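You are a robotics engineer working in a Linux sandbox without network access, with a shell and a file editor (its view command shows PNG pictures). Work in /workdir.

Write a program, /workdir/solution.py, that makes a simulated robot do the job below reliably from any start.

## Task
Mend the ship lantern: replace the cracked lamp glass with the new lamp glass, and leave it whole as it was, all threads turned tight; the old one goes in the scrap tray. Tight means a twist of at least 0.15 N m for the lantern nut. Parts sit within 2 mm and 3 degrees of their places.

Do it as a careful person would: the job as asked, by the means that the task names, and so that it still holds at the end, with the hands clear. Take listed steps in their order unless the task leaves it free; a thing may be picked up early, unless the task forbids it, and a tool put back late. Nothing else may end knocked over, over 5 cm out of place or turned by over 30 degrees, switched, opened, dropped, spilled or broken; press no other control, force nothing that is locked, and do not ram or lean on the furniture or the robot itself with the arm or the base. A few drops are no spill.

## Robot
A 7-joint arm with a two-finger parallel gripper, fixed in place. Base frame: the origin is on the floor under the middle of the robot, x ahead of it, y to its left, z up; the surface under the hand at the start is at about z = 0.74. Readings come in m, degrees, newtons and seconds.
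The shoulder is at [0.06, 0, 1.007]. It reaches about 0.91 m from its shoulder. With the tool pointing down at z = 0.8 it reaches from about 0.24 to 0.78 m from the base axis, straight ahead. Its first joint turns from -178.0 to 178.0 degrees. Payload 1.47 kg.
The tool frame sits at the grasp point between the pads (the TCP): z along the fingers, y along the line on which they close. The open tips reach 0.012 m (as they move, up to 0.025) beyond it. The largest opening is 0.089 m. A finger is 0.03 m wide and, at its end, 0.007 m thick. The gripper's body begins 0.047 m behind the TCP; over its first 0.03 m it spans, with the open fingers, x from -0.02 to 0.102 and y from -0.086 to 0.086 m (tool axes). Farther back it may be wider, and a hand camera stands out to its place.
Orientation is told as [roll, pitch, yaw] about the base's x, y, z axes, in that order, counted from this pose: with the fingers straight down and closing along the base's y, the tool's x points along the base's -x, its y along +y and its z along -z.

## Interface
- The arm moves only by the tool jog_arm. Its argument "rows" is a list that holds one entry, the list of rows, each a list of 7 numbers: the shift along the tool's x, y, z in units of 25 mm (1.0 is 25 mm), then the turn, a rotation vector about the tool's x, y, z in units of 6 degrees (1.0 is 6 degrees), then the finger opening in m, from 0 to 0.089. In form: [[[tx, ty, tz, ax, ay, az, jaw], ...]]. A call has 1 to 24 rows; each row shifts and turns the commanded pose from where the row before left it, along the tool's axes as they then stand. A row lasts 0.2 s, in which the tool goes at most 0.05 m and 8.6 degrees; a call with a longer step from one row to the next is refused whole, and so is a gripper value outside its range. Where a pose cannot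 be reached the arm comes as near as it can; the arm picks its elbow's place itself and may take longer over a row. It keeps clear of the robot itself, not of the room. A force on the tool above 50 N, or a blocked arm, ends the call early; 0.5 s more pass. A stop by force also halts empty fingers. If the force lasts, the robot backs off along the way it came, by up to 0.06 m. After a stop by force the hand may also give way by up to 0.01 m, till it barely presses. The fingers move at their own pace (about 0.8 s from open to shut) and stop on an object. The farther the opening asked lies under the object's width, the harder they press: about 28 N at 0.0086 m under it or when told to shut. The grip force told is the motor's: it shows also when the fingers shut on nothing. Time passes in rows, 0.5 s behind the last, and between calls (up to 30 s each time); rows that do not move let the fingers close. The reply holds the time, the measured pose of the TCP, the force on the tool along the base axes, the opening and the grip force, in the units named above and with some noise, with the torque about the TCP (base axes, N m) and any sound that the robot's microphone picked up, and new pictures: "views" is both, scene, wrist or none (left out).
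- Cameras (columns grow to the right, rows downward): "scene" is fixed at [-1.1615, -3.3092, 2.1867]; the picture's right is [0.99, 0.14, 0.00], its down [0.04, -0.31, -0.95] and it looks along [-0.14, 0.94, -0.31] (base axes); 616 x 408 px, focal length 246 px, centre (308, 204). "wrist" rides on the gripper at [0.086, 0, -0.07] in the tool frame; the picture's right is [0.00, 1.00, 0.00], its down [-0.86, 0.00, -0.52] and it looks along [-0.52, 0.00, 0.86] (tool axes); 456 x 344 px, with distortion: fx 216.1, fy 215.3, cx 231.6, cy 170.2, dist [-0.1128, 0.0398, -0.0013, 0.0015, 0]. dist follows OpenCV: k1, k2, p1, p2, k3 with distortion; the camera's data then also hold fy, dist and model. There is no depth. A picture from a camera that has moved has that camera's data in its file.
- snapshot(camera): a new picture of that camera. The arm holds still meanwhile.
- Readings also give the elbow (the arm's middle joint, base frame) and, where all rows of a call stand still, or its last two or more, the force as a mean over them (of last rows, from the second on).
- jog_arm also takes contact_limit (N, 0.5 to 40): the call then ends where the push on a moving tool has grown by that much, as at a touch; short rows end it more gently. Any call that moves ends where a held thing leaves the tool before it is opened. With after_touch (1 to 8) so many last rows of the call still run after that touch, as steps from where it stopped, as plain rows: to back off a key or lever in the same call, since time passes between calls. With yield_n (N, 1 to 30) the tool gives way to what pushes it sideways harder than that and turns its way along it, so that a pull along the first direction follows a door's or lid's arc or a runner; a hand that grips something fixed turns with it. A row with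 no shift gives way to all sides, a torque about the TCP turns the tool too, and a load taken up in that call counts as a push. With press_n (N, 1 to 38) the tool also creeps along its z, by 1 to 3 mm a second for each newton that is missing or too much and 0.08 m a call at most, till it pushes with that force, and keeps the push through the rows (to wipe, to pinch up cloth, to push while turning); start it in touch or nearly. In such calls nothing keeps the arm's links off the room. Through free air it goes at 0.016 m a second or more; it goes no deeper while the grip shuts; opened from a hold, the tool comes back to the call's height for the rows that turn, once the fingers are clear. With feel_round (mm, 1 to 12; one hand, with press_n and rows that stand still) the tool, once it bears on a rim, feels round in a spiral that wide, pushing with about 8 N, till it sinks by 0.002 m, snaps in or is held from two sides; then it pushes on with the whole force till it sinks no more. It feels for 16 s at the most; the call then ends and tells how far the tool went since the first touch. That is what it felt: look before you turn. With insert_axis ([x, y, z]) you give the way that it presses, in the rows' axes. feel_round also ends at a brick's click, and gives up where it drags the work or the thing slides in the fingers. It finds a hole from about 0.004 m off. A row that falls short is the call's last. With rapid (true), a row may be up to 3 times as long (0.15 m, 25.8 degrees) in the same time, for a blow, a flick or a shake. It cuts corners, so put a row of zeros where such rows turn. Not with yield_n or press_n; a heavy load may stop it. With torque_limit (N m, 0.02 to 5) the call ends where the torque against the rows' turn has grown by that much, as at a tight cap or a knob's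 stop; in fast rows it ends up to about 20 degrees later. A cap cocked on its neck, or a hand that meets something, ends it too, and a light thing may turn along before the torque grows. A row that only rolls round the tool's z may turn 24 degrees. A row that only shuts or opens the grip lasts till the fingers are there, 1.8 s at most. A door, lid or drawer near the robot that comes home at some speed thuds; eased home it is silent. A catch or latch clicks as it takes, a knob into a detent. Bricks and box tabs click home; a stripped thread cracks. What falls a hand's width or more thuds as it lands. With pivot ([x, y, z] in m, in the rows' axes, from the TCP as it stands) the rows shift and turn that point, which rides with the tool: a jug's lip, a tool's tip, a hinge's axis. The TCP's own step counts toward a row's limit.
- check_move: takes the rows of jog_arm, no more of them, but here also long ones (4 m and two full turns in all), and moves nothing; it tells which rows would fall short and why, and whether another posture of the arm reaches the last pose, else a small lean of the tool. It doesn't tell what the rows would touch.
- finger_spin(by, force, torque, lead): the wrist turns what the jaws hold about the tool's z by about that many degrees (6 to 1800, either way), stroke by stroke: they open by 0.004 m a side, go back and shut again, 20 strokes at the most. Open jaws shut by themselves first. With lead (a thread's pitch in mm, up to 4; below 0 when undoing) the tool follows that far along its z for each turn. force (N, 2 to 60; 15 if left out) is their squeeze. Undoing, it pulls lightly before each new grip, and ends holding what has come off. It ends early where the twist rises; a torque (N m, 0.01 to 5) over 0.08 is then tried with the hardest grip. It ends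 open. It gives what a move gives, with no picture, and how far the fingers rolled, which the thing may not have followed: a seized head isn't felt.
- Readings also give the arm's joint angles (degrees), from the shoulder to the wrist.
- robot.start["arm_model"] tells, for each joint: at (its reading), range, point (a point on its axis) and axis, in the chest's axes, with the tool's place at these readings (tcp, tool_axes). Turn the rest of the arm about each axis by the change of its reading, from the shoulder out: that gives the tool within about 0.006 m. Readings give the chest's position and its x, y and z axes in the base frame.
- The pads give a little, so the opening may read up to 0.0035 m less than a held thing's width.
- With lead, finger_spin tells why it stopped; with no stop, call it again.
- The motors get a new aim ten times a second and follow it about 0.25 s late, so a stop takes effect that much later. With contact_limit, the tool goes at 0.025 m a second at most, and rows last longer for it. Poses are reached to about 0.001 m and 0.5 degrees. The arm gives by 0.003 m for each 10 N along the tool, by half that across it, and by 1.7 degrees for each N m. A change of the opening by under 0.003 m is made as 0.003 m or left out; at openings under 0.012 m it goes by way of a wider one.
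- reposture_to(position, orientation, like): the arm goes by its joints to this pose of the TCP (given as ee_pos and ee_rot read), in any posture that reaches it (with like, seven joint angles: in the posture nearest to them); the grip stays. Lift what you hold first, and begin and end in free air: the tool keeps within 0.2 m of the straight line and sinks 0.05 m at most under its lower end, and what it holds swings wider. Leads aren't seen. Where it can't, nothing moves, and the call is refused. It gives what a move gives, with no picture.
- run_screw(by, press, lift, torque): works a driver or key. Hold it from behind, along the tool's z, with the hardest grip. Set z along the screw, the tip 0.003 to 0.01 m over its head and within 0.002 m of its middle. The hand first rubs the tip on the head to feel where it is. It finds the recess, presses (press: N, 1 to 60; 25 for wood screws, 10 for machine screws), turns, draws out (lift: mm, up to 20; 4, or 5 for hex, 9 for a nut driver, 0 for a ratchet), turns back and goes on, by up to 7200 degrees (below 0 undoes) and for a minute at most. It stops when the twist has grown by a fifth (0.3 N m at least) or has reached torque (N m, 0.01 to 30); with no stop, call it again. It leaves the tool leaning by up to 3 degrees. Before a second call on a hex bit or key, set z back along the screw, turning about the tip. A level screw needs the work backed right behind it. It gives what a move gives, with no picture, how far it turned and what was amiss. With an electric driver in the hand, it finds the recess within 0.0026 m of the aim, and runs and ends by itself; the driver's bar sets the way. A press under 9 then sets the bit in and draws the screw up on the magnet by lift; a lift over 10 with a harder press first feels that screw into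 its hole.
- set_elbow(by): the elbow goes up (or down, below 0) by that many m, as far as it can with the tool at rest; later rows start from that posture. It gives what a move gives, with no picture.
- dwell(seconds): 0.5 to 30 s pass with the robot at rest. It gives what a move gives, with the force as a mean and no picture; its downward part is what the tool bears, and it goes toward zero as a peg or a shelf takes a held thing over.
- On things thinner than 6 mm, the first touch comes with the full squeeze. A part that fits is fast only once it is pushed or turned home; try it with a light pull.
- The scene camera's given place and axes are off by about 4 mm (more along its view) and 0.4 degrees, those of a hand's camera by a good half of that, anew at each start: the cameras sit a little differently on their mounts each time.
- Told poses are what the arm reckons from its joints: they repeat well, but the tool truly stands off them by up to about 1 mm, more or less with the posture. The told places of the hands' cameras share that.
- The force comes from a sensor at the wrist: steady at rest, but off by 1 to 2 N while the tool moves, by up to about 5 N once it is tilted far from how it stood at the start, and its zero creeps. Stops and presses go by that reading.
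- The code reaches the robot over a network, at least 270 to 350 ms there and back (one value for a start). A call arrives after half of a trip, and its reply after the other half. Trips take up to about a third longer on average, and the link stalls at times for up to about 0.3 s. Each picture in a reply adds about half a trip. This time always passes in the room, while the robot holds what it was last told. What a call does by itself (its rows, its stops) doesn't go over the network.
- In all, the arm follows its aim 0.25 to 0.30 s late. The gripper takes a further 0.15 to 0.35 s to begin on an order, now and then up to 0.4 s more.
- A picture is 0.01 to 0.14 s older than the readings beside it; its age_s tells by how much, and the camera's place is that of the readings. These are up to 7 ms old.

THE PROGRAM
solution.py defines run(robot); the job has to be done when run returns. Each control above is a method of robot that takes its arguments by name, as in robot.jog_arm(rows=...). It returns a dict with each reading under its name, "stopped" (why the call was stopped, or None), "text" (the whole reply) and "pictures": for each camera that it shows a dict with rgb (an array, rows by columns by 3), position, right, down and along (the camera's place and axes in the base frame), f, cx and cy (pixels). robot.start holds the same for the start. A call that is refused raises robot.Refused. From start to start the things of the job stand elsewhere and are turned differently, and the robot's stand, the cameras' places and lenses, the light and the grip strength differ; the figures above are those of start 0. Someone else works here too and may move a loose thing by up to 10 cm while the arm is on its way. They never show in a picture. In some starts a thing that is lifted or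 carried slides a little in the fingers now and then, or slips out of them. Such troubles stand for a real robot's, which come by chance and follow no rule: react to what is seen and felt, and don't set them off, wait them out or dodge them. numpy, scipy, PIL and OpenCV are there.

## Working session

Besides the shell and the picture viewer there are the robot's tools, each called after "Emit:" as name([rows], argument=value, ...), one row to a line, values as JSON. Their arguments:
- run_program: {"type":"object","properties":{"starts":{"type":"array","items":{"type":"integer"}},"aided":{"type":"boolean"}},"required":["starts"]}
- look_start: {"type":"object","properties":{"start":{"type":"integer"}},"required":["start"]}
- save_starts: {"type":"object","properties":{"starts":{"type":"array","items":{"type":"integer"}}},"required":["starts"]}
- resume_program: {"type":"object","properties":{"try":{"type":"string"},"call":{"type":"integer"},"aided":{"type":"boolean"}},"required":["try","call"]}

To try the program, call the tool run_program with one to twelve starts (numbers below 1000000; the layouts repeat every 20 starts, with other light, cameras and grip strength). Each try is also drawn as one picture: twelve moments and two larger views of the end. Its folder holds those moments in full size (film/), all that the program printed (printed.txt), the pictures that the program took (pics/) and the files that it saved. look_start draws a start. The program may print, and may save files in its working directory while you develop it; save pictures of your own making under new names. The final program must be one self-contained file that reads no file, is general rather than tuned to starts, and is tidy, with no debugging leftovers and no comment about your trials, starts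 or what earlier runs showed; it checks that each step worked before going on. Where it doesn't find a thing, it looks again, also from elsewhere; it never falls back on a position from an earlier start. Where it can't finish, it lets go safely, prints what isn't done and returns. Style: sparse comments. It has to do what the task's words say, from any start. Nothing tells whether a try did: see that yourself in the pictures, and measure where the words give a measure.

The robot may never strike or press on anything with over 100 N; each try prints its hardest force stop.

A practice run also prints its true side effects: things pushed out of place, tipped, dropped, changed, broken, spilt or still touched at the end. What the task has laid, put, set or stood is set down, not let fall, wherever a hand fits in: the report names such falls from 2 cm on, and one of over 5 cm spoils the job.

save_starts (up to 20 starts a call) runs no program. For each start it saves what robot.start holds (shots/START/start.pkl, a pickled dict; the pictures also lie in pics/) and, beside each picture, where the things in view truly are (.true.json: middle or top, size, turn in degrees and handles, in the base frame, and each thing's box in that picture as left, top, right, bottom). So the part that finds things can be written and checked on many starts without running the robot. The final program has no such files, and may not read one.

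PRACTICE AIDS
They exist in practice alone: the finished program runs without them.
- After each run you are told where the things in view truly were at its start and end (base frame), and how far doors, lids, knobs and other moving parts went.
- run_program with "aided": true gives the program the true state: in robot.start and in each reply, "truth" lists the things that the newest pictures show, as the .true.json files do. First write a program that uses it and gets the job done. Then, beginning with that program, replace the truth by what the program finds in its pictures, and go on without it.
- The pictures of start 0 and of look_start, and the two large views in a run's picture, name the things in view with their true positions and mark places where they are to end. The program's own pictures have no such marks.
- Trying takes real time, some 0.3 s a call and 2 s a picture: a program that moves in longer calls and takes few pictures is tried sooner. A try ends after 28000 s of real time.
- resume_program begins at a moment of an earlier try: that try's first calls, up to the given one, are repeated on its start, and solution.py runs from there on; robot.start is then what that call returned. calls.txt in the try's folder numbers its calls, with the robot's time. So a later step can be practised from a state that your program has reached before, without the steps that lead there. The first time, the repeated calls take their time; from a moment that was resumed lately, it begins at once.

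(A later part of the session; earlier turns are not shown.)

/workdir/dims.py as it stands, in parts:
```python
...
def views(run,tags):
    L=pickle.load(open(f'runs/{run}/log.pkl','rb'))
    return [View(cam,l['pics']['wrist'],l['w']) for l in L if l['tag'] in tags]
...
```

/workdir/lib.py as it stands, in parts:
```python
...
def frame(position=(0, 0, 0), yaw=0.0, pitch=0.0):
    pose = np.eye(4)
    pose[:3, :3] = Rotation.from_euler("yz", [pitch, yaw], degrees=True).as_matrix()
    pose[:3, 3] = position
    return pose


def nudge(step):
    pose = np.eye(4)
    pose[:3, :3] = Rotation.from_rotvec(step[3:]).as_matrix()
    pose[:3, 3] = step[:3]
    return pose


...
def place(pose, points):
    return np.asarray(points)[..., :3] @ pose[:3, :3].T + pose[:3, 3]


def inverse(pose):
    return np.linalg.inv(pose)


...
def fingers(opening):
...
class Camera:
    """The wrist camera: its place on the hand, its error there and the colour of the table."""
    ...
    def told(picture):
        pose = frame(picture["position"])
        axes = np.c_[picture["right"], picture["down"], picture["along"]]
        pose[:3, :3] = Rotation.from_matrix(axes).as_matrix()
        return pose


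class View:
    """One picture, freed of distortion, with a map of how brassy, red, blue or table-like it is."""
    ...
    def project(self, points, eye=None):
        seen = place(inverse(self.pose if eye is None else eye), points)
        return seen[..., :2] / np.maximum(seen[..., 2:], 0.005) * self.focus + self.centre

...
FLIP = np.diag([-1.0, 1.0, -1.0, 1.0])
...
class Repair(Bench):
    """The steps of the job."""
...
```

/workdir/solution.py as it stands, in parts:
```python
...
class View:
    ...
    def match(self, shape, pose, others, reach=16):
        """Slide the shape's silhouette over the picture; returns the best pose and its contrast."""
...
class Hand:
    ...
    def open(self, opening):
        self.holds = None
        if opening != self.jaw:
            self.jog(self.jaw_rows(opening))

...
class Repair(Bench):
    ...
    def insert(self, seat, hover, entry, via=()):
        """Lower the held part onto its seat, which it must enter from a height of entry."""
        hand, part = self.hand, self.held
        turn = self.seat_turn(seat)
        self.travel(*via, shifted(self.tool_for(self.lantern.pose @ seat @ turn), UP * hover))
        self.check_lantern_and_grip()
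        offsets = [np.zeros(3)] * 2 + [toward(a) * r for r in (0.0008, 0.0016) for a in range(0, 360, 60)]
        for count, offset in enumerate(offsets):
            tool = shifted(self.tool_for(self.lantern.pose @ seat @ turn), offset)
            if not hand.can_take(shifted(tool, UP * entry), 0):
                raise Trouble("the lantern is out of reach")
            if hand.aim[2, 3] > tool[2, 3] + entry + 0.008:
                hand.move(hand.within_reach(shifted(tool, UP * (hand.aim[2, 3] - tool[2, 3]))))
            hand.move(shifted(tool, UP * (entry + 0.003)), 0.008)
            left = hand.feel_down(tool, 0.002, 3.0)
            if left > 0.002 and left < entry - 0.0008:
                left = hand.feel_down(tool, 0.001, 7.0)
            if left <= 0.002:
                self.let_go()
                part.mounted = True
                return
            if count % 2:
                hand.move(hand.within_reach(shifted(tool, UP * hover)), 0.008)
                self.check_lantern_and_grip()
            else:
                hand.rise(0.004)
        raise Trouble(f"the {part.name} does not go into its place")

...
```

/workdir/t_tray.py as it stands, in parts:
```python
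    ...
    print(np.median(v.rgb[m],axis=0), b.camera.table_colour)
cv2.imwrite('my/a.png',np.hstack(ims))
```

View /workdir/runs/011_start0/film.png

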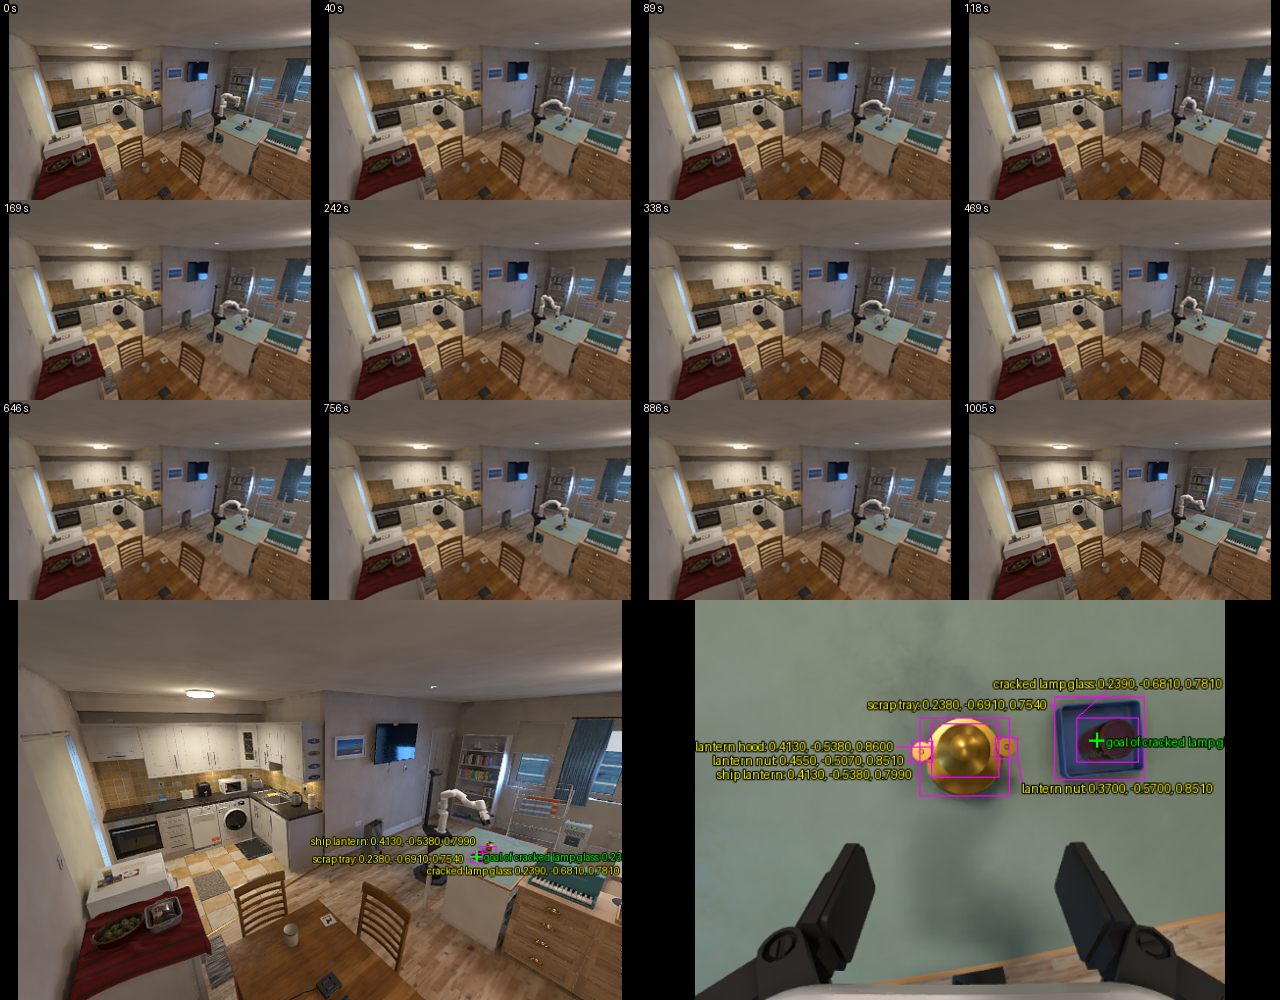

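```bash
cd /workdir && ls -la --time-style=full-iso runs/011_start0 | head -20; ls -la --time-style=full-iso solution.py; cat > lg.py <<'E'
import sys,re
# lg.py RUN from to [nostroke]
t=open(f'runs/{sys.argv[1]}/printed.txt').read().split('\n'); a,b=int(sys.argv[2]),int(sys.argv[3]); n=0
for l in t:
    m=re.match(r'(\d+) ',l)
    if m: n=int(m.group(1))
    if a<=n<=b and l.strip():
        if len(sys.argv)>4 and re.search(sys.argv[4],l): continue
        l=re.sub(r' J3,4,7 \S+ \S+',' J',l).replace(', ',' ').replace('move<','').replace('check_lantern_and_grip','clg').replace('0.0000','0').replace('     ',' ')
        print(l.strip()[:170])
E
python3 lg.py 011_start0 154 330 'travel|open<|roll_to|PIC' | cut -c1-150 | awk 'NR<25 || NR>75'
```

```text
total 37252
drwxr-xr-x  4 agent agent     4096 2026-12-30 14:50:37.457071966 +0000 .
drwxr-xr-x 12 agent agent     4096 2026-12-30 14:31:01.205028974 +0000 ..
-rw-r--r--  1 agent agent    10423 1970-01-01 00:00:00.000000000 +0000 calls.txt
drwxr-xr-x  2 agent agent     4096 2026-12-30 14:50:37.417071964 +0000 film
-rw-r--r--  1 agent agent  1263276 1970-01-01 00:00:00.000000000 +0000 film.png
-rw-r--r--  1 agent agent 36710450 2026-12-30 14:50:11.513071017 +0000 log.pkl
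drwxr-xr-x  2 agent agent     4096 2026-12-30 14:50:11.473343621 +0000 pics
-rw-r--r--  1 agent agent    79361 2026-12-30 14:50:11.513071017 +0000 printed.txt
-rw-r--r--  1 agent agent    52563 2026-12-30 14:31:01.212334122 +0000 solution.py
-rw-r--r-- 1 agent agent 52563 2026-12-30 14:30:27.009365280 +0000 solution.py
154 346s insert<fit_new_glass [0.4184 -0.5362 0.8438] [-0.3 0.1 37.5] F[-0.2 0.4 -1.2] Mz-0.01 w0.0548/26 J 74
155 348s feel_down<insert [0.4187 -0.5369 0.8418] [-0.3 0.0 37.5] F[-0.1 0.2 -0.1] Mz-0.01 w0.0548/25 J 74 TOUCH
156 349s feel_down<insert [0.4187 -0.5374 0.8418] [-0.3 0.0 37.5] F[-0.3 0.1 -0.1] Mz-0.01 w0.0548/26 J 74 TOUCH
157 351s insert<fit_new_glass [0.4181 -0.5365 0.8599] [-0.3 0.1 37.5] F[-0.3 0.0 -1.2] Mz-0.01 w0.0548/26 J 74
TRUE new[0.418 -0.537 0.826] y-94 t0
fit check_grip<clg<insert n1 r28 (0.4166 -0.5372 0.7893 y37.5 t0.7) d(0.2 0.2 0.2) share 1.00
fit measure<clg<insert n1 r66 (0.4138 -0.5384 0.7400 y37.3 t0.0) d(-0.2 0.2 0.0) share 0.91
159 352s insert<fit_new_glass [0.4169 -0.5365 0.8601] [0.0 0.5 37.5] F[-0.2 0.3 -1.4] Mz-0.01 w0.0548/25 J 74
160 354s insert<fit_new_glass [0.418 -0.5365 0.8434] [-0.1 0.5 37.5] F[-0.2 0.3 -1.1] Mz0.00 w0.0548/26 J 74
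161 355s feel_down<insert [0.4182 -0.5374 0.8415] [-0.1 0.5 37.5] F[-0.2 0.3 -0.1] Mz0.00 w0.0548/26 J 74 TOUCH
162 357s feel_down<insert [0.4179 -0.5366 0.8415] [-0.1 0.5 37.5] F[-0.2 0.4 -0.1] Mz0.00 w0.0548/26 J 74 TOUCH
163 358s rise<insert [0.4178 -0.5367 0.8453] [0.0 0.5 37.5] F[0.1 0.2 -1.4] Mz-0.01 w0.0548/25 J 74
164 359s insert<fit_new_glass [0.4172 -0.5368 0.8439] [-0.1 0.5 37.5] F[0.1 0.1 -1.3] Mz0.00 w0.0548/26 J 74
165 361s feel_down<insert [0.4176 -0.5377 0.8415] [-0.1 0.5 37.5] F[-0.2 -0.4 -0.4] Mz-0.01 w0.0548/26 J 74 TOUCH
166 362s feel_down<insert [0.4175 -0.5381 0.8413] [-0.1 0.5 37.5] F[-0.2 -0.2 -0.4] Mz-0.01 w0.0548/25 J 74 TOUCH
167 364s insert<fit_new_glass [0.4169 -0.5372 0.8596] [-0.1 0.5 37.5] F[0.1 0.1 -1.5] Mz-0.01 w0.0548/26 J 74
TRUE new[0.417 -0.537 0.826] y-95 t1
fit check_grip<clg<insert n1 r28 (0.4161 -0.5373 0.7893 y37.5 t1.1) d(0.9 0.6 0.0) share 1.00
fit measure<clg<insert n1 r66 (0.4140 -0.5384 0.7400 y37.8 t0.0) d(0.0 0.2 0.0) share 0.92
169 366s insert<fit_new_glass [0.417 -0.538 0.8603] [-0.3 1.2 37.5] F[0.0 0.0 -1.4] Mz-0.01 w0.0548/26 J 75
170 367s insert<fit_new_glass [0.4175 -0.5379 0.8435] [-0.3 1.2 37.5] F[-0.2 0.1 -1.3] Mz-0.01 w0.0548/26 J 74
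171 369s feel_down<insert [0.4177 -0.5383 0.8414] [-0.2 1.1 37.5] F[-0.3 -0.3 -0.1] Mz0.00 w0.0548/26 J 74 TOUCH
172 370s feel_down<insert [0.4175 -0.5379 0.8414] [-0.3 1.1 37.5] F[-0.3 -0.2 0.3] Mz0.00 w0.0548/26 J 74 TOUCH
173 371s rise<insert [0.4174 -0.5378 0.8449] [-0.2 1.2 37.5] F[-0.1 0.1 -1.3] Mz-0.02 w0.0548/26 J 74
230 464s pick_up<fit_nut [0.3665 -0.3444 0.7909] [-0.2 -0.1 131.7] F[0.0 0.0 -0.2] Mz-0.01 w0.0376/0 J -15
231 466s feel_down<pick_up [0.3666 -0.3447 0.7691] [-0.2 0.0 131.6] F[0.1 0.0 -0.3] Mz-0.01 w0.0376/0 J -17
232 467s grip<pick_up<fit_nut [0.3666 -0.3445 0.769] [-0.2 0.0 131.6] F[-0.1 0.3 -0.3] Mz-0.01 w0.0232/28 J -18
233 469s rise<fit_nut [0.3665 -0.3443 0.7853] [-0.2 0.0 131.7] F[0.0 0.2 -0.9] Mz-0.02 w0.0232/28 J -16
TRUE nut[0.367 -0.344 0.763] y109 t0
fit check_grip<fit_nut n1 r12 (0.3671 -0.3424 0.7549 y131.7 t0.8) d(-1.8 0.3 -1.4) share 0.93
TRUE nut[0.457 -0.508 0.887] y75 t1
fit check_grip<clg<insert n1 r12 (0.4574 -0.5066 0.8787 y97.5 t0.9) d(-0.2 -0.5 0.3) share 0.98
fit measure<clg<insert n1 r66 (0.4143 -0.5388 0.7400 y37.1 t0.0) d(0.2 -0.2 0.0) share 0.93
237 475s insert<fit_nut [0.4562 -0.5084 0.9084] [-0.1 -0.3 97.4] F[-0.5 -0.3 -0.9] Mz-0.02 w0.0232/28 J 16
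238 476s insert<fit_nut [0.4568 -0.5077 0.8905] [-0.1 -0.4 97.5] F[0.1 0.1 -0.4] Mz-0.01 w0.0232/28 J 16
239 478s feel_down<insert [0.4561 -0.5078 0.8846] [-0.1 -0.4 97.4] F[-0.5 -0.1 -0.7] Mz-0.01 w0.0232/28 J 16 TOUCH
240 480s feel_down<insert [0.4568 -0.5079 0.8813] [-0.1 -0.3 97.5] F[0.2 -0.1 -0.4] Mz-0.02 w0.0232/28 J 16 TOUCH
241 482s feel_down<insert [0.4564 -0.508 0.8791] [-0.1 -0.4 97.4] F[0.2 -0.4 0.4] Mz-0.01 w0.0232/28 J 16 TOUCH
243 484s fit_nut [0.455 -0.507 0.881] [-0.1 -0.3 97.4] F[0.0 -0.3 -0.2] Mz-0.01 w0.0384/0 J 16
245 491s stroke<fit_nut [0.4567 -0.5073 0.88] [0.1 -0.1 -32.3] F[2.5 -0.4 1.3] Mz0.00 w0.0232/16 J 138
246 496s stroke<fit_nut [0.4559 -0.5068 0.8792] [-0.1 0.0 -71.9] F[-0.2 -0.2 -0.5] Mz-0.01 w0.0348/0 J -162
247 500s stroke<fit_nut [0.4559 -0.5064 0.8783] [0.1 -0.3 -32.4] F[2.7 0.5 -0.6] Mz0.01 w0.0232/15 J 138
248 504s stroke<fit_nut [0.4557 -0.5073 0.8784] [0.1 0.0 -71.8] F[-0.5 -0.3 -0.1] Mz-0.02 w0.0348/0 J -161
249 509s stroke<fit_nut [0.4558 -0.5062 0.8767] [0.0 -0.2 -32.3] F[1.1 2.6 -0.2] Mz0.01 w0.0232/15 J 138
250 513s stroke<fit_nut [0.4558 -0.5064 0.8764] [-0.1 0.2 -72.0] F[-0.1 0.2 0.3] Mz-0.01 w0.0348/0 J -161
251 517s stroke<fit_nut [0.4557 -0.5063 0.8757] [0.1 -0.2 -32.3] F[0.2 4.2 1.9] Mz0.01 w0.0232/15 J 138
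252 522s stroke<fit_nut [0.4551 -0.5071 0.8751] [-0.1 -0.2 -71.7] F[-0.3 0.2 -0.3] Mz0.00 w0.0348/0 J -162
253 527s stroke<fit_nut [0.4559 -0.5063 0.874] [0.3 -0.1 -32.5] F[1.0 3.3 0.2] Mz0.02 w0.0232/15 J 138
254 531s stroke<fit_nut [0.4556 -0.5068 0.8734] [0.0 0.0 -71.6] F[0.2 -0.1 0.1] Mz-0.01 w0.0344/0 J -162
255 535s stroke<fit_nut [0.456 -0.5063 0.8729] [0.2 0.0 -32.4] F[1.5 3.4 -0.1] Mz0.01 w0.0232/15 J 138
256 540s stroke<fit_nut [0.4551 -0.5072 0.8732] [-0.1 -0.1 -71.9] F[0.3 0.9 1.3] Mz-0.02 w0.0348/0 J -161
257 541s tighten<fit_nut [0.4557 -0.5061 0.8737] [0.0 0.4 -72.2] F[0.2 0.2 -0.1] Mz-0.02 w0.0348/0 J -161
258 542s tighten<fit_nut [0.4559 -0.5065 0.8756] [0.0 0.3 -72.2] F[-0.1 -0.1 0.3] Mz-0.02 w0.0232/28 J -161
259 548s tighten<fit_nut [0.4558 -0.5063 0.8749] [-0.2 -0.1 87.8] F[-2.9 0.6 0.0] Mz0.01 w0.0232/28 J 25
260 551s tighten<fit_nut [0.4558 -0.5063 0.8746] [0.3 0.1 -10.6] F[-1.6 -0.4 0.5] Mz-0.13 w0.0232/28 J 118 TORQUE
261 553s tighten<fit_nut [0.4558 -0.5062 0.8746] [0.3 0.1 -13.8] F[-1.0 -0.2 -0.1] Mz0.07 w0.0232/28 J 121
262 554s tighten<fit_nut [0.4558 -0.5062 0.8746] [0.3 0.1 -17.8] F[-0.8 -0.5 -0.2] Mz0.23 w0.0232/28 J 124
264 557s rise<fit_nut [0.4561 -0.5065 0.9045] [0.2 0.1 -18.4] F[-0.1 -0.2 -0.4] Mz-0.01 w0.0384/0 J 126
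TRUE ship lantern[0.414 -0.538 0.799] y-143 t0; new[0.414 -0.539 0.801] y-95 t0; nut[0.456 -0.506 0.851] y50 t0
fit measure<sight_lantern<fit_nut n1 r66 (0.4147 -0.5375 0.7400 y37.6 t0.0) d(0.6 1.1 0.0) share 0.96
fit measure<sight_lantern<fit_nut n2 r66 (0.4146 -0.5375 0.7400 y37.6 t0.0) d(-0.2 0.0 0.0) share 0.94
fit measure<pick_up<fit_nut n1 r12 (0.2544 -0.4207 0.7400 y114.6 t0.0) d(0.0 -0.3 0.0) share 0.87
273 576s pick_up<fit_nut [0.2544 -0.4222 0.7902] [0.2 0.1 115.3] F[-0.3 -0.2 -0.1] Mz-0.01 w0.0376/0 J -19
274 578s feel_down<pick_up [0.2543 -0.4222 0.7682] [0.2 0.1 115.3] F[-0.2 0.6 0.0] Mz0.00 w0.0376/0 J -22
275 579s grip<pick_up<fit_nut [0.2542 -0.4221 0.7683] [0.2 0.1 115.3] F[0.0 0.6 0.0] Mz0.00 w0.0232/27 J -22
276 580s rise<fit_nut [0.2537 -0.4222 0.7844] [0.2 0.1 115.3] F[0.4 0.3 -0.8] Mz-0.01 w0.0232/28 J -20
TRUE nut[0.253 -0.421 0.763] y93 t0
fit check_grip<fit_nut n1 r12 (0.2543 -0.4189 0.7545 y115.3 t0.1) d(-2.1 0.5 -1.5) share 0.93
TRUE nut[0.375 -0.57 0.886] y136 t1
fit check_grip<clg<insert n1 r12 (0.3757 -0.5687 0.8784 y158.2 t0.3) d(0.1 -0.4 0.2) share 0.94
fit measure<clg<insert n1 r66 (0.4148 -0.5375 0.7400 y37.7 t0.0) d(0.2 -0.0 0.0) share 0.96
280 587s insert<fit_nut [0.3762 -0.5703 0.9079] [0.5 0.6 158.2] F[-0.2 -0.1 -0.6] Mz-0.02 w0.0232/27 J -50
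281 588s insert<fit_nut [0.3762 -0.5698 0.8906] [0.4 0.6 158.2] F[0.4 -0.3 -0.3] Mz-0.02 w0.0232/27 J -51
282 590s feel_down<insert [0.3761 -0.5703 0.8864] [0.5 0.6 158.2] F[-0.3 0.3 0.4] Mz-0.01 w0.0232/28 J -51 TOUCH
283 591s feel_down<insert [0.3762 -0.5704 0.8864] [0.5 0.5 158.2] F[-0.3 0.2 0.3] Mz-0.01 w0.0232/27 J -51 TOUCH
284 593s feel_down<insert [0.3762 -0.5705 0.8864] [0.5 0.5 158.2] F[-0.3 0.7 0.5] Mz-0.01 w0.0232/27 J -51 TOUCH
285 595s feel_down<insert [0.3763 -0.5706 0.8864] [0.7 0.7 158.1] F[-0.1 0.5 0.6] Mz-0.01 w0.0232/27 J -51 TOUCH
286 596s rise<insert [0.376 -0.5702 0.8903] [0.7 0.7 158.1] F[0.0 0.2 -0.8] Mz-0.01 w0.0232/27 J -51
287 597s insert<fit_nut [0.3761 -0.5702 0.8905] [0.7 0.7 158.1] F[0.0 0.3 -0.7] Mz-0.01 w0.0232/27 J -51
288 599s feel_down<insert [0.376 -0.57 0.8866] [0.7 0.7 158.2] F[-0.2 0.3 0.1] Mz-0.01 w0.0232/28 J -51 TOUCH
289 600s feel_down<insert [0.376 -0.5701 0.8866] [0.7 0.7 158.1] F[-0.3 0.3 0.3] Mz-0.01 w0.0232/28 J -51 TOUCH
290 602s feel_down<insert [0.3762 -0.57 0.8866] [0.6 0.7 158.1] F[0.0 -0.2 0.1] Mz-0.02 w0.0232/27 J -50 TOUCH
291 604s feel_down<insert [0.3762 -0.5703 0.8866] [0.6 0.7 158.1] F[0.0 0.4 0.2] Mz-0.01 w0.0232/27 J -50 TOUCH
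292 606s insert<fit_nut [0.3759 -0.5697 0.9074] [0.6 0.7 158.1] F[0.2 0.0 -0.8] Mz-0.02 w0.0232/27 J -50
TRUE nut[0.375 -0.569 0.886] y136 t1
fit check_grip<clg<insert n1 r12 (0.3754 -0.5681 0.8782 y158.2 t0.5) d(-0.0 -0.0 0.0) share 0.94
fit measure<clg<insert n1 r66 (0.4143 -0.5373 0.7400 y37.5 t0.0) d(-0.2 0.2 0.0) share 0.95
294 607s insert<fit_nut [0.3758 -0.57 0.9072] [0.4 1.2 158.1] F[0.2 0.3 -0.7] Mz-0.02 w0.0232/27 J -50
295 609s insert<fit_nut [0.3767 -0.5701 0.8898] [0.3 1.1 158.1] F[-0.3 0.0 -0.8] Mz-0.01 w0.0232/27 J -51
296 610s feel_down<insert [0.3768 -0.5704 0.8867] [0.3 1.1 158.1] F[-0.2 0.3 0.3] Mz-0.01 w0.0232/27 J -51 TOUCH
297 612s feel_down<insert [0.3768 -0.5705 0.8867] [0.3 1.1 158.1] F[-0.2 0.3 0.3] Mz-0.02 w0.0232/27 J -51 TOUCH
298 614s feel_down<insert [0.3768 -0.5706 0.8867] [0.3 1.1 158.1] F[0.0 0.6 0.5] Mz-0.02 w0.0232/27 J -51 TOUCH
299 616s feel_down<insert [0.3768 -0.5707 0.8867] [0.5 1.3 158.1] F[0.0 0.5 0.2] Mz-0.02 w0.0232/27 J -51 TOUCH
300 617s rise<insert [0.3763 -0.5699 0.8907] [0.2 1.1 158.1] F[-0.1 -0.2 -0.9] Mz-0.02 w0.0232/27 J -50
301 618s insert<fit_nut [0.3763 -0.5692 0.8906] [0.2 1.1 158.1] F[-0.1 0.0 -0.7] Mz-0.02 w0.0232/27 J -50
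302 620s feel_down<insert [0.3764 -0.5695 0.8864] [0.1 1.1 158.1] F[-0.3 0.3 0.4] Mz-0.02 w0.0232/28 J -50 TOUCH
303 621s feel_down<insert [0.3764 -0.5696 0.8864] [0.1 1.1 158.1] F[-0.4 0.4 0.4] Mz-0.02 w0.0232/27 J -50 TOUCH
304 623s feel_down<insert [0.3765 -0.5701 0.8866] [0.1 1.1 158.1] F[-0.3 0.3 0.5] Mz-0.02 w0.0232/27 J -50 TOUCH
305 625s feel_down<insert [0.3765 -0.5697 0.8865] [0.1 1.1 158.1] F[0.1 0.1 0.3] Mz-0.02 w0.0232/27 J -50 TOUCH
306 626s insert<fit_nut [0.3765 -0.5692 0.9073] [0.1 1.1 158.1] F[-0.2 -0.1 -0.6] Mz-0.02 w0.0232/26 J -50
TRUE nut[0.376 -0.569 0.886] y136 t1
fit check_grip<clg<insert n1 r12 (0.3764 -0.5677 0.8780 y158.2 t0.3) d(0.1 -0.1 0.2) share 0.95
fit measure<clg<insert n1 r66 (0.4146 -0.5374 0.7400 y37.3 t0.0) d(0.0 0.1 0.0) share 0.97
308 628s insert<fit_nut [0.3755 -0.5694 0.907] [0.1 1.1 158.1] F[-0.3 0.0 -0.6] Mz-0.01 w0.0232/27 J -50
309 629s insert<fit_nut [0.3756 -0.5691 0.8908] [0.5 0.7 158.1] F[0.2 -0.2 -0.4] Mz-0.02 w0.0232/27 J -50
310 631s feel_down<insert [0.3755 -0.5693 0.8865] [0.4 0.7 158.1] F[0.1 0.0 0.4] Mz-0.02 w0.0232/27 J -50 TOUCH
311 633s feel_down<insert [0.3755 -0.5694 0.8865] [0.4 0.7 158.1] F[-0.1 0.2 0.4] Mz-0.01 w0.0232/27 J -50 TOUCH
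312 635s feel_down<insert [0.3756 -0.5696 0.8865] [0.6 0.9 158.1] F[-0.4 0.2 0.3] Mz-0.02 w0.0232/27 J -50 TOUCH
313 636s feel_down<insert [0.3757 -0.5695 0.8865] [0.6 0.9 158.1] F[0.0 0.7 0.5] Mz-0.03 w0.0232/28 J -50 TOUCH
314 638s rise<insert [0.3753 -0.5694 0.8903] [0.6 0.9 158.1] F[-0.1 0.4 -0.4] Mz-0.02 w0.0232/27 J -50
315 639s insert<fit_nut [0.3745 -0.5698 0.8904] [0.6 0.9 158.1] F[-0.1 0.3 -0.6] Mz-0.01 w0.0232/27 J -50
316 641s feel_down<insert [0.3737 -0.5706 0.8849] [0.7 0.8 158.1] F[-2.0 0.1 0.7] Mz-0.01 w0.0232/27 J -50 TOUCH
317 642s feel_down<insert [0.3743 -0.5705 0.8855] [0.7 0.8 158.1] F[-2.5 -0.2 0.8] Mz-0.01 w0.0232/27 J -50 TOUCH
318 644s feel_down<insert [0.3743 -0.5704 0.8856] [0.7 0.8 158.1] F[-1.5 -0.1 0.4] Mz-0.01 w0.0232/27 J -50 TOUCH
319 646s feel_down<insert [0.3743 -0.5704 0.8856] [0.7 0.8 158.1] F[-0.9 -0.3 0.1] Mz-0.02 w0.0232/27 J -50 TOUCH
320 647s insert<fit_nut [0.3749 -0.5696 0.907] [0.7 0.9 158.1] F[-0.4 0.2 -0.9] Mz-0.02 w0.0232/27 J -50
TRUE nut[0.374 -0.569 0.886] y136 t1
fit check_grip<clg<insert n1 r12 (0.3747 -0.5682 0.8776 y158.2 t0.5) d(-0.1 0.0 -0.1) share 0.94
fit measure<clg<insert n1 r66 (0.4144 -0.5377 0.7400 y37.4 t0.0) d(-0.2 -0.2 0.0) share 0.95
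322 649s insert<fit_nut [0.3751 -0.5705 0.9067] [0.6 0.9 158.1] F[-0.1 0.2 -0.7] Mz-0.02 w0.0232/28 J -50
323 650s insert<fit_nut [0.3753 -0.5709 0.89] [0.6 0.9 158.1] F[-0.3 0.8 -0.6] Mz-0.01 w0.0232/27 J -50
324 652s feel_down<insert [0.3755 -0.5709 0.8868] [0.6 0.9 158.1] F[-0.4 0.5 0.5] Mz-0.03 w0.0232/28 J -50 TOUCH
325 653s feel_down<insert [0.3756 -0.5711 0.8868] [0.6 0.9 158.1] F[-0.3 0.4 0.6] Mz-0.03 w0.0232/28 J -50 TOUCH
326 654s rise<insert [0.3755 -0.5708 0.8906] [0.3 1.3 158.1] F[0.1 0.0 -0.8] Mz-0.02 w0.0232/27 J -50
327 656s insert<fit_nut [0.3765 -0.5707 0.8903] [0.3 1.2 158.1] F[-0.2 0.0 -0.7] Mz-0.02 w0.0232/27 J -50
328 657s feel_down<insert [0.3766 -0.571 0.8866] [0.3 1.2 158.1] F[-0.5 0.3 0.1] Mz-0.03 w0.0232/27 J -50 TOUCH
329 659s feel_down<insert [0.3766 -0.571 0.8866] [0.3 1.2 158.1] F[-0.4 0.6 0.1] Mz-0.03 w0.0232/28 J -50 TOUCH
330 661s feel_down<insert [0.3768 -0.5713 0.8866] [0.3 1.2 158.1] F[-0.2 0.5 0.5] Mz-0.03 w0.0232/28 J -50 TOUCH
```

```bash
cd /workdir && cat > ov.py <<'E'
# ov.py RUN idx,idx ncols [box]  : undistorted picture with the fitted outlines
import pickle,sys
from lib import *
def load(run):
    L=pickle.load(open(f'runs/{run}/log.pkl','rb'))
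    T=frame(L[0]['pos']); T[:3,:3]=Rotation.from_euler('xyz',L[0]['rot'],degrees=True).as_matrix(); T=T@FLIP
    return L,Camera(L[0]['pics']['wrist'],T)
def draw(v,items,box,s,label=''):
    im=cv2.resize(np.clip(v.rgb-6,0,255).astype(np.uint8)[box[1]:box[3],box[0]:box[2],::-1],None,fx=s,fy=s,interpolation=cv2.INTER_CUBIC)
    for solids,p,col in items:
        for so in solids:
            px=(v.project(place(p,so))-box[:2]+0.5)*s-0.5
            cv2.polylines(im,[cv2.convexHull(np.int32(px*8))],True,col,1,cv2.LINE_AA,3)
    cv2.putText(im,label,(5,20),0,0.6,(0,255,255),2)
    return im
def grid(ims,nc):
    while len(ims)%nc: ims.append(ims[0]*0)
    cv2.imwrite('my/a.png',np.vstack([np.hstack(ims[i:i+nc]) for i in range(0,len(ims),nc)]))
if __name__=='__main__':
    L,cam=load(sys.argv[1]); nc=int(sys.argv[3]); box=np.array([int(x) for x in sys.argv[4].split(',')] if len(sys.argv)>4 else [110,60,410,340])
    ims=[]
    for i in map(int,sys.argv[2].split(',')):
        v=View(cam,L[i]['pics']['wrist'],L[i]['w']); fits=L[i].get('fits',[])
        if fits: cam.error=fits[-1][2]
        ims.append(draw(v,[(f[0],f[1],(255,255,0)) for f in fits]+[(fingers(L[i]['w'])[::3],v.tool,(255,0,255))],box,1500/nc/(box[2]-box[0]),'%d %s'%(i,L[i]['tag'])))
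    grid(ims,nc)
E
python3 ov.py 011_start0 8,12,9,26 2 180,170,340,310
```

```text
(no output)
```

View /workdir/my/a.png

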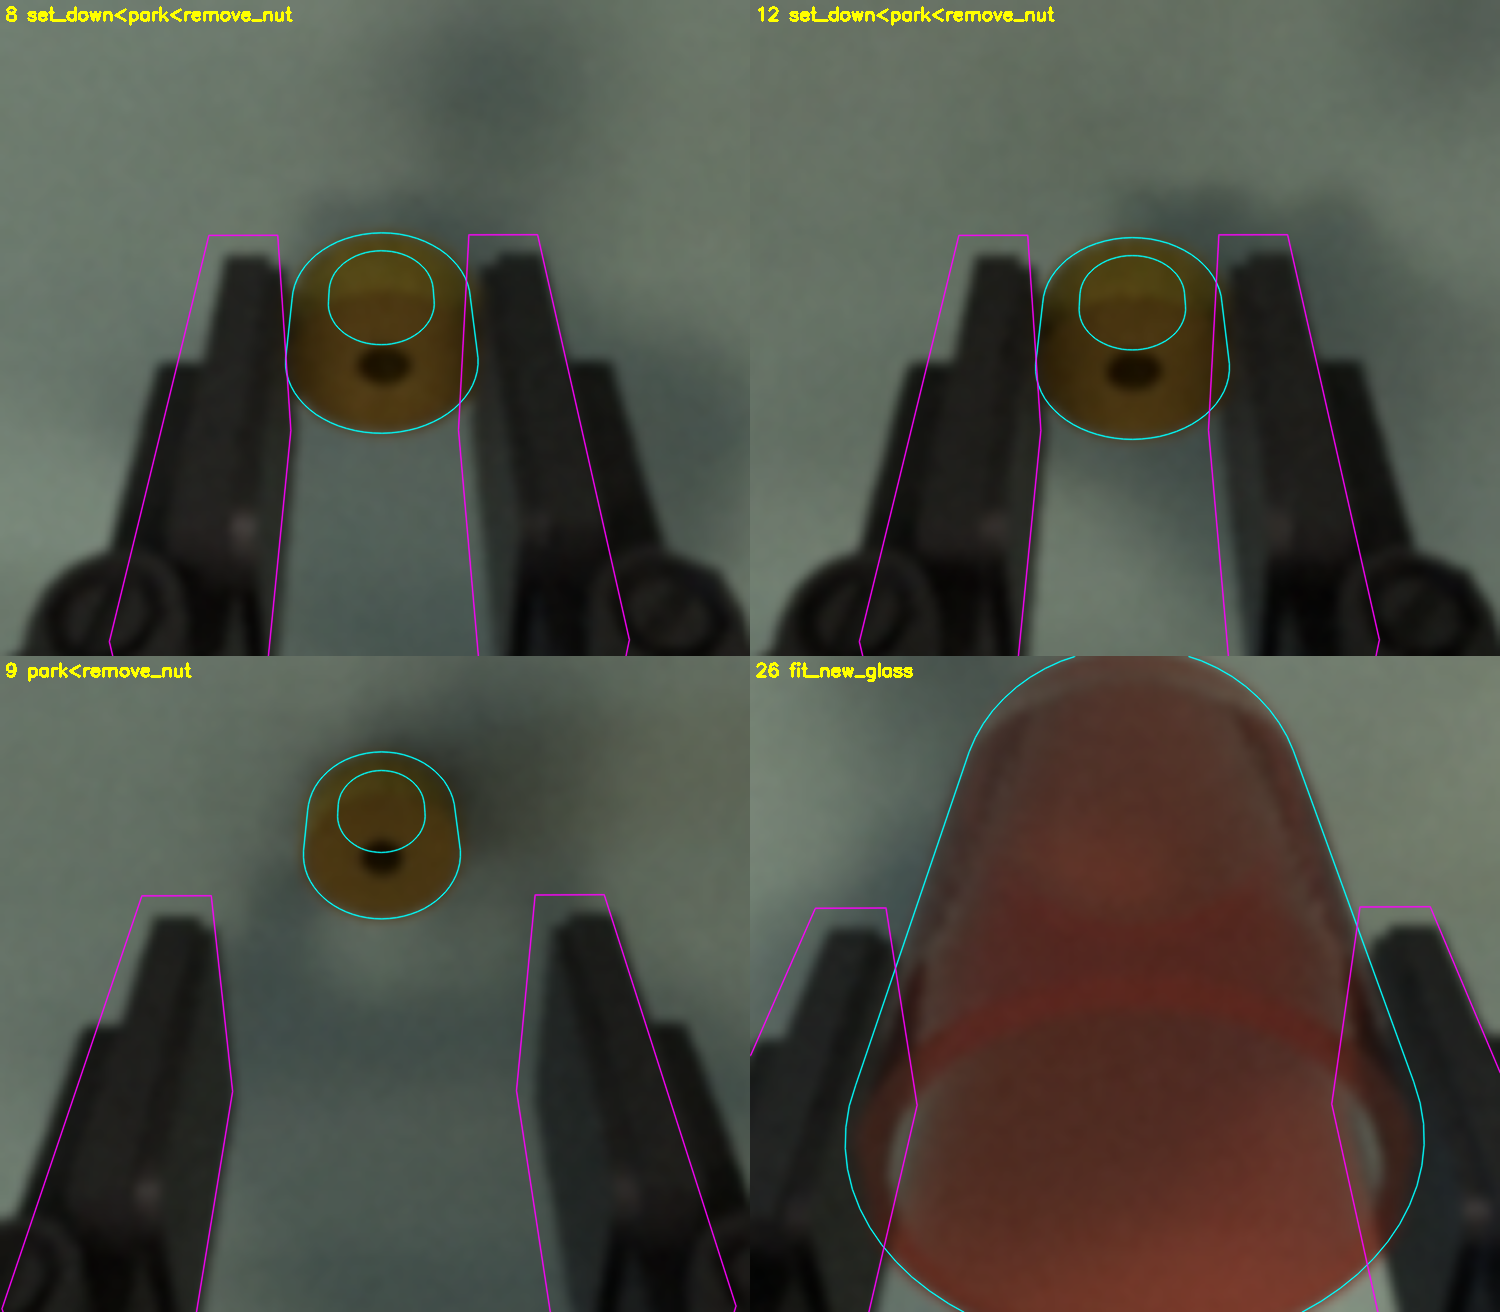

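```bash
cd /workdir && cat > t_m.py <<'E'
from ov import *
import re
L,cam=load(sys.argv[1]); print(np.round(cam.mount,5))
last=None
for l in open(f'runs/{sys.argv[1]}/printed.txt'):
    m=re.match(r'\d+ \d+s \S+ (\[.*?\]) (\[.*?\])',l)
    if m: last=eval(m.group(1)),eval(m.group(2))
    m=re.match(r'\d+ PIC (\d+)',l)
    if m and int(m.group(1))<30:
        T=frame(last[0]); T[:3,:3]=Rotation.from_euler('xyz',last[1],degrees=True).as_matrix(); T=T@FLIP
        p=L[int(m.group(1))]['pics']['wrist']
        D=inverse(T)@cam.told(p)@inverse(cam.mount)
        print(m.group(1),last[1],np.round(D[:3,3]*1000,2),np.round(Rotation.from_matrix(D[:3,:3]).as_rotvec(degrees=True),2))
print({k:v for k,v in p.items() if k!='rgb'}); print({k:v for k,v in L[0]['pics']['wrist'].items() if k!='rgb'})
E
python3 t_m.py 011_start0
```

```text
[[ 3.0000e-04 -8.5615e-01 -5.1673e-01  8.5000e-02]
 [ 1.0000e+00  1.1900e-03 -1.3900e-03  1.4000e-03]
 [ 1.8100e-03 -5.1673e-01  8.5615e-01 -6.9400e-02]
 [ 0.0000e+00  0.0000e+00  0.0000e+00  1.0000e+00]]
1 [0.2, 27.1, 123.0] [-0.33 -2.3  -0.82] [-0.15  0.02  0.1 ]
2 [-0.1, -0.1, -96.7] [ 2.25 -0.55  0.19] [-0.03 -0.04  0.05]
3 [-0.2, 0.2, 172.7] [ 0.87 -2.75  0.15] [-0.18 -0.11 -0.33]
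4 [-0.2, -0.2, 83.0] [-1.07 -1.93 -0.1 ] [-0.21  0.06 -0.28]
5 [0.0, -0.2, -6.8] [-0.02  0.21 -0.46] [-0.04  0.03  0.04]
6 [0.2, 0.1, 126.6] [ 0.08 -2.68  0.15] [-0.21  0.    0.06]
7 [0.0, -0.1, -32.2] [ 0.83  0.03 -0.04] [-0.03  0.01 -0.14]
8 [0.1, -0.5, 131.5] [ 0.41 -2.9   0.15] [-0.29 -0.   -0.12]
9 [0.2, -0.4, 131.6] [ 0.05 -3.33  0.07] [-0.16 -0.09 -0.07]
10 [-0.1, -0.6, 126.7] [-0.14 -2.82 -0.66] [-0.27  0.08 -0.09]
11 [0.2, 0.3, -41.4] [1.05 0.57 0.03] [-0.03 -0.02 -0.13]
12 [-0.5, 0.3, 114.5] [ 0.12 -2.43 -0.29] [-0.22  0.03 -0.18]
13 [0.0, 0.2, 114.7] [-0.53 -2.5  -0.24] [-0.17 -0.03 -0.01]
14 [-0.2, -0.2, 127.6] [-0.08 -2.5  -0.27] [-0.2   0.08 -0.02]
15 [0.1, -0.1, -26.7] [ 0.42  0.47 -0.4 ] [ 0.01  0.03 -0.29]
16 [-0.1, -0.1, 127.2] [ 0.08 -2.2  -0.22] [-0.17  0.01  0.1 ]
17 [-0.1, -0.1, 127.1] [ 0.26 -2.58  0.  ] [-0.16 -0.04  0.02]
18 [-0.5, 1.1, 127.0] [ 0.22 -2.46 -0.05] [-0.2   0.01 -0.06]
19 [-0.1, 26.9, 105.1] [-1.01 -2.95 -0.35] [-0.15  0.12 -0.08]
20 [-0.1, 0.1, 127.5] [-0.09 -2.74  0.81] [-0.14 -0.03 -0.06]
21 [-0.2, -0.2, 37.4] [-1.41 -0.19 -0.31] [-0.02  0.05 -0.14]
22 [-0.5, 0.0, 104.8] [-0.42 -1.94  0.09] [-0.2   0.12  0.03]
23 [0.0, 0.0, 127.5] [ 0.15 -3.01 -0.06] [-0.05 -0.04 -0.09]
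24 [0.1, -0.3, -26.5] [ 0.72  0.46 -0.1 ] [-0.02 -0.04 -0.12]
25 [-0.2, 0.4, 151.2] [ 0.52 -2.67  0.87] [-0.24 -0.03 -0.03]
26 [-0.2, 0.4, 151.2] [ 0.94 -2.28 -0.2 ] [-0.23 -0.07 -0.  ]
27 [0.2, 3.9, 38.0] [-0.89 -0.9  -0.6 ] [-0.    0.1  -0.03]
28 [0.1, 1.9, 37.5] [-0.71 -0.72  0.06] [-0.1   0.07 -0.01]
29 [-0.3, 0.1, 37.5] [-0.63 -0.51  0.06] [-0.06  0.01 -0.05]
{'position': array([ 0.3506, -0.5869,  0.9294]), 'right': array([-0.6097,  0.7926, -0.006 ]), 'down': array([0.6775, 0.5251, 0.515 ]), 'along': array([ 0.4114,  0.3099, -0.8571]), 'f': 216.1, 'cx': 231.6, 'cy': 170.2, 'fy': 215.3, 'dist': array([-0.1128,  0.0398, -0.0013,  0.0015,  0.    ]), 'model': 'radial', 'age_s': 0.104}
{'position': array([ 0.1493, -0.4198,  1.1918]), 'right': array([-3.0e-04,  1.0e+00, -1.8e-03]), 'down': array([0.8561, 0.0012, 0.5167]), 'along': array([ 0.5167, -0.0014, -0.8561]), 'f': 216.1, 'cx': 231.6, 'cy': 170.2, 'fy': 215.3, 'dist': array([-0.1128,  0.0398, -0.0013,  0.0015,  0.    ]), 'model': 'radial', 'age_s': 0.101}
```

```bash
cd /workdir && cat > t_m.py <<'E'
from ov import *
import re
from scipy.optimize import least_squares
L,cam=load(sys.argv[1])
last=None; P=[]
for l in open(f'runs/{sys.argv[1]}/printed.txt'):
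    m=re.match(r'\d+ \d+s \S+ (\[.*?\]) (\[.*?\])',l)
    if m: last=eval(m.group(1)),eval(m.group(2))
    m=re.match(r'\d+ PIC (\d+)',l)
    if m:
        T=frame(last[0]); T[:3,:3]=Rotation.from_euler('xyz',last[1],degrees=True).as_matrix(); T=T@FLIP
        P.append((T,cam.told(L[int(m.group(1))]['pics']['wrist'])))
def res(x):
    M=cam.mount@nudge(x[:6]); out=[]
    for T,C in P:
        E=T@M
        out+=list((E[:3,3]+x[6:9]-C[:3,3])*1000)+list(Rotation.from_matrix(Rotation.from_rotvec(x[9:]).as_matrix()@E[:3,:3]@C[:3,:3].T).as_rotvec(degrees=True)*4)
    return np.r_[out,x[8]*100,x[11]*100]
r=least_squares(res,np.zeros(12)); x=r.x
print(np.round(cam.mount@nudge(x[:6]),5)); print('world',x[6:9]*1000,np.degrees(x[9:])); print(res(x)[:-2].reshape(-1,6).std(0)/[1,1,1,4,4,4])
class R: pass
for s in range(20):
    st=pickle.load(open(f'shots/{s}/start.pkl','rb')); r=R(); r.start=st; b=Repair(r); M=b.camera.mount; p=st['pictures']['wrist']
    print(s,np.round(M[:3,3]*1000,1),np.round(Rotation.from_matrix(inverse(cam.mount@nudge(x[:6]))[:3,:3]@M[:3,:3]).as_rotvec(degrees=True),2),p['f'],p['cx'],p['cy'],st['ee_rot'])
E
python3 t_m.py 011_start0
```

```text
[[-3.1000e-04 -8.5601e-01 -5.1696e-01  8.5640e-02]
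 [ 1.0000e+00 -2.7000e-04 -1.5000e-04 -7.0000e-05]
 [-1.0000e-05 -5.1696e-01  8.5601e-01 -7.0360e-02]
 [ 0.0000e+00  0.0000e+00  0.0000e+00  1.0000e+00]]
world [ 0.82107565  1.38494588 -0.83605801] [-0.07162657  0.04556133  0.09012864]
[0.29256489 0.24569763 0.35884512 0.05101392 0.04041548 0.10522557]
0 [ 85.    1.4 -69.4] [ 0.02 -0.07 -0.08] 216.1 231.6 170.2 [0.0, 0.0, 0.0]
1 [ 85.2  -1.3 -69.8] [-0.07 -0.02  0.  ] 216.1 231.6 170.2 [-0.1, -0.1, -0.1]
2 [ 84.3  -0.1 -70.1] [ 0.02  0.04 -0.03] 216.1 231.6 170.2 [0.0, 0.1, 0.0]
3 [ 85.7   1.6 -69.5] [-0.01 -0.09 -0.08] 216.1 231.6 170.2 [0.0, 0.0, 0.0]
4 [ 86.4   1.4 -69.5] [ 0.06 -0.01 -0.08] 216.1 231.6 170.2 [0.0, 0.0, 0.0]
5 [ 87.3  -0.6 -69.8] [ 0.06 -0.04  0.09] 216.1 231.6 170.2 [0.1, -0.1, 0.0]
6 [ 86.9  -0.2 -69.5] [-0.11  0.04  0.  ] 216.1 231.6 170.2 [0.0, 0.1, 0.0]
7 [ 84.4  -0.6 -69.8] [-0.07  0.09 -0.04] 216.1 231.6 170.2 [0.1, -0.1, -0.1]
8 [ 84.1  -0.3 -69.7] [-0.05  0.02 -0.01] 216.1 231.6 170.2 [0.0, 0.2, 0.1]
9 [ 84.9   1.4 -69.7] [-0.12 -0.01  0.09] 216.1 231.6 170.2 [-0.1, 0.1, 0.0]
10 [ 87.3  -0.7 -69.4] [-0.   -0.   -0.04] 216.1 231.6 170.2 [0.0, 0.0, 0.0]
11 [ 83.8   0.  -69.4] [-0.01 -0.04 -0.02] 216.1 231.6 170.2 [0.0, 0.0, 0.0]
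12 [ 85.5   1.7 -69.6] [ 0.06  0.01 -0.05] 216.1 231.6 170.2 [0.0, -0.1, 0.0]
13 [ 85.   -1.1 -69.4] [ 0.02  0.04 -0.07] 216.1 231.6 170.2 [0.0, 0.0, 0.0]
14 [ 86.9   0.6 -70. ] [ 0.06 -0.01 -0.01] 216.1 231.6 170.2 [-0.1, -0.1, 0.1]
15 [ 86.9   0.3 -69.5] [-0.05 -0.07 -0.09] 216.1 231.6 170.2 [0.0, 0.0, 0.0]
16 [ 86.2   1.3 -69.7] [ 0.09 -0.05  0.01] 216.1 231.6 170.2 [0.0, 0.0, 0.0]
17 [ 85.4  -1.5 -69.5] [-0.09  0.13 -0.04] 216.1 231.6 170.2 [-0.1, 0.2, -0.1]
18 [ 85.2   1.1 -69.3] [ 0.01 -0.01  0.02] 216.1 231.6 170.2 [-0.1, 0.0, 0.1]
19 [ 84.4  -0.8 -69.8] [-0.04 -0.12 -0.01] 216.1 231.6 170.2 [0.0, 0.0, -0.1]
```

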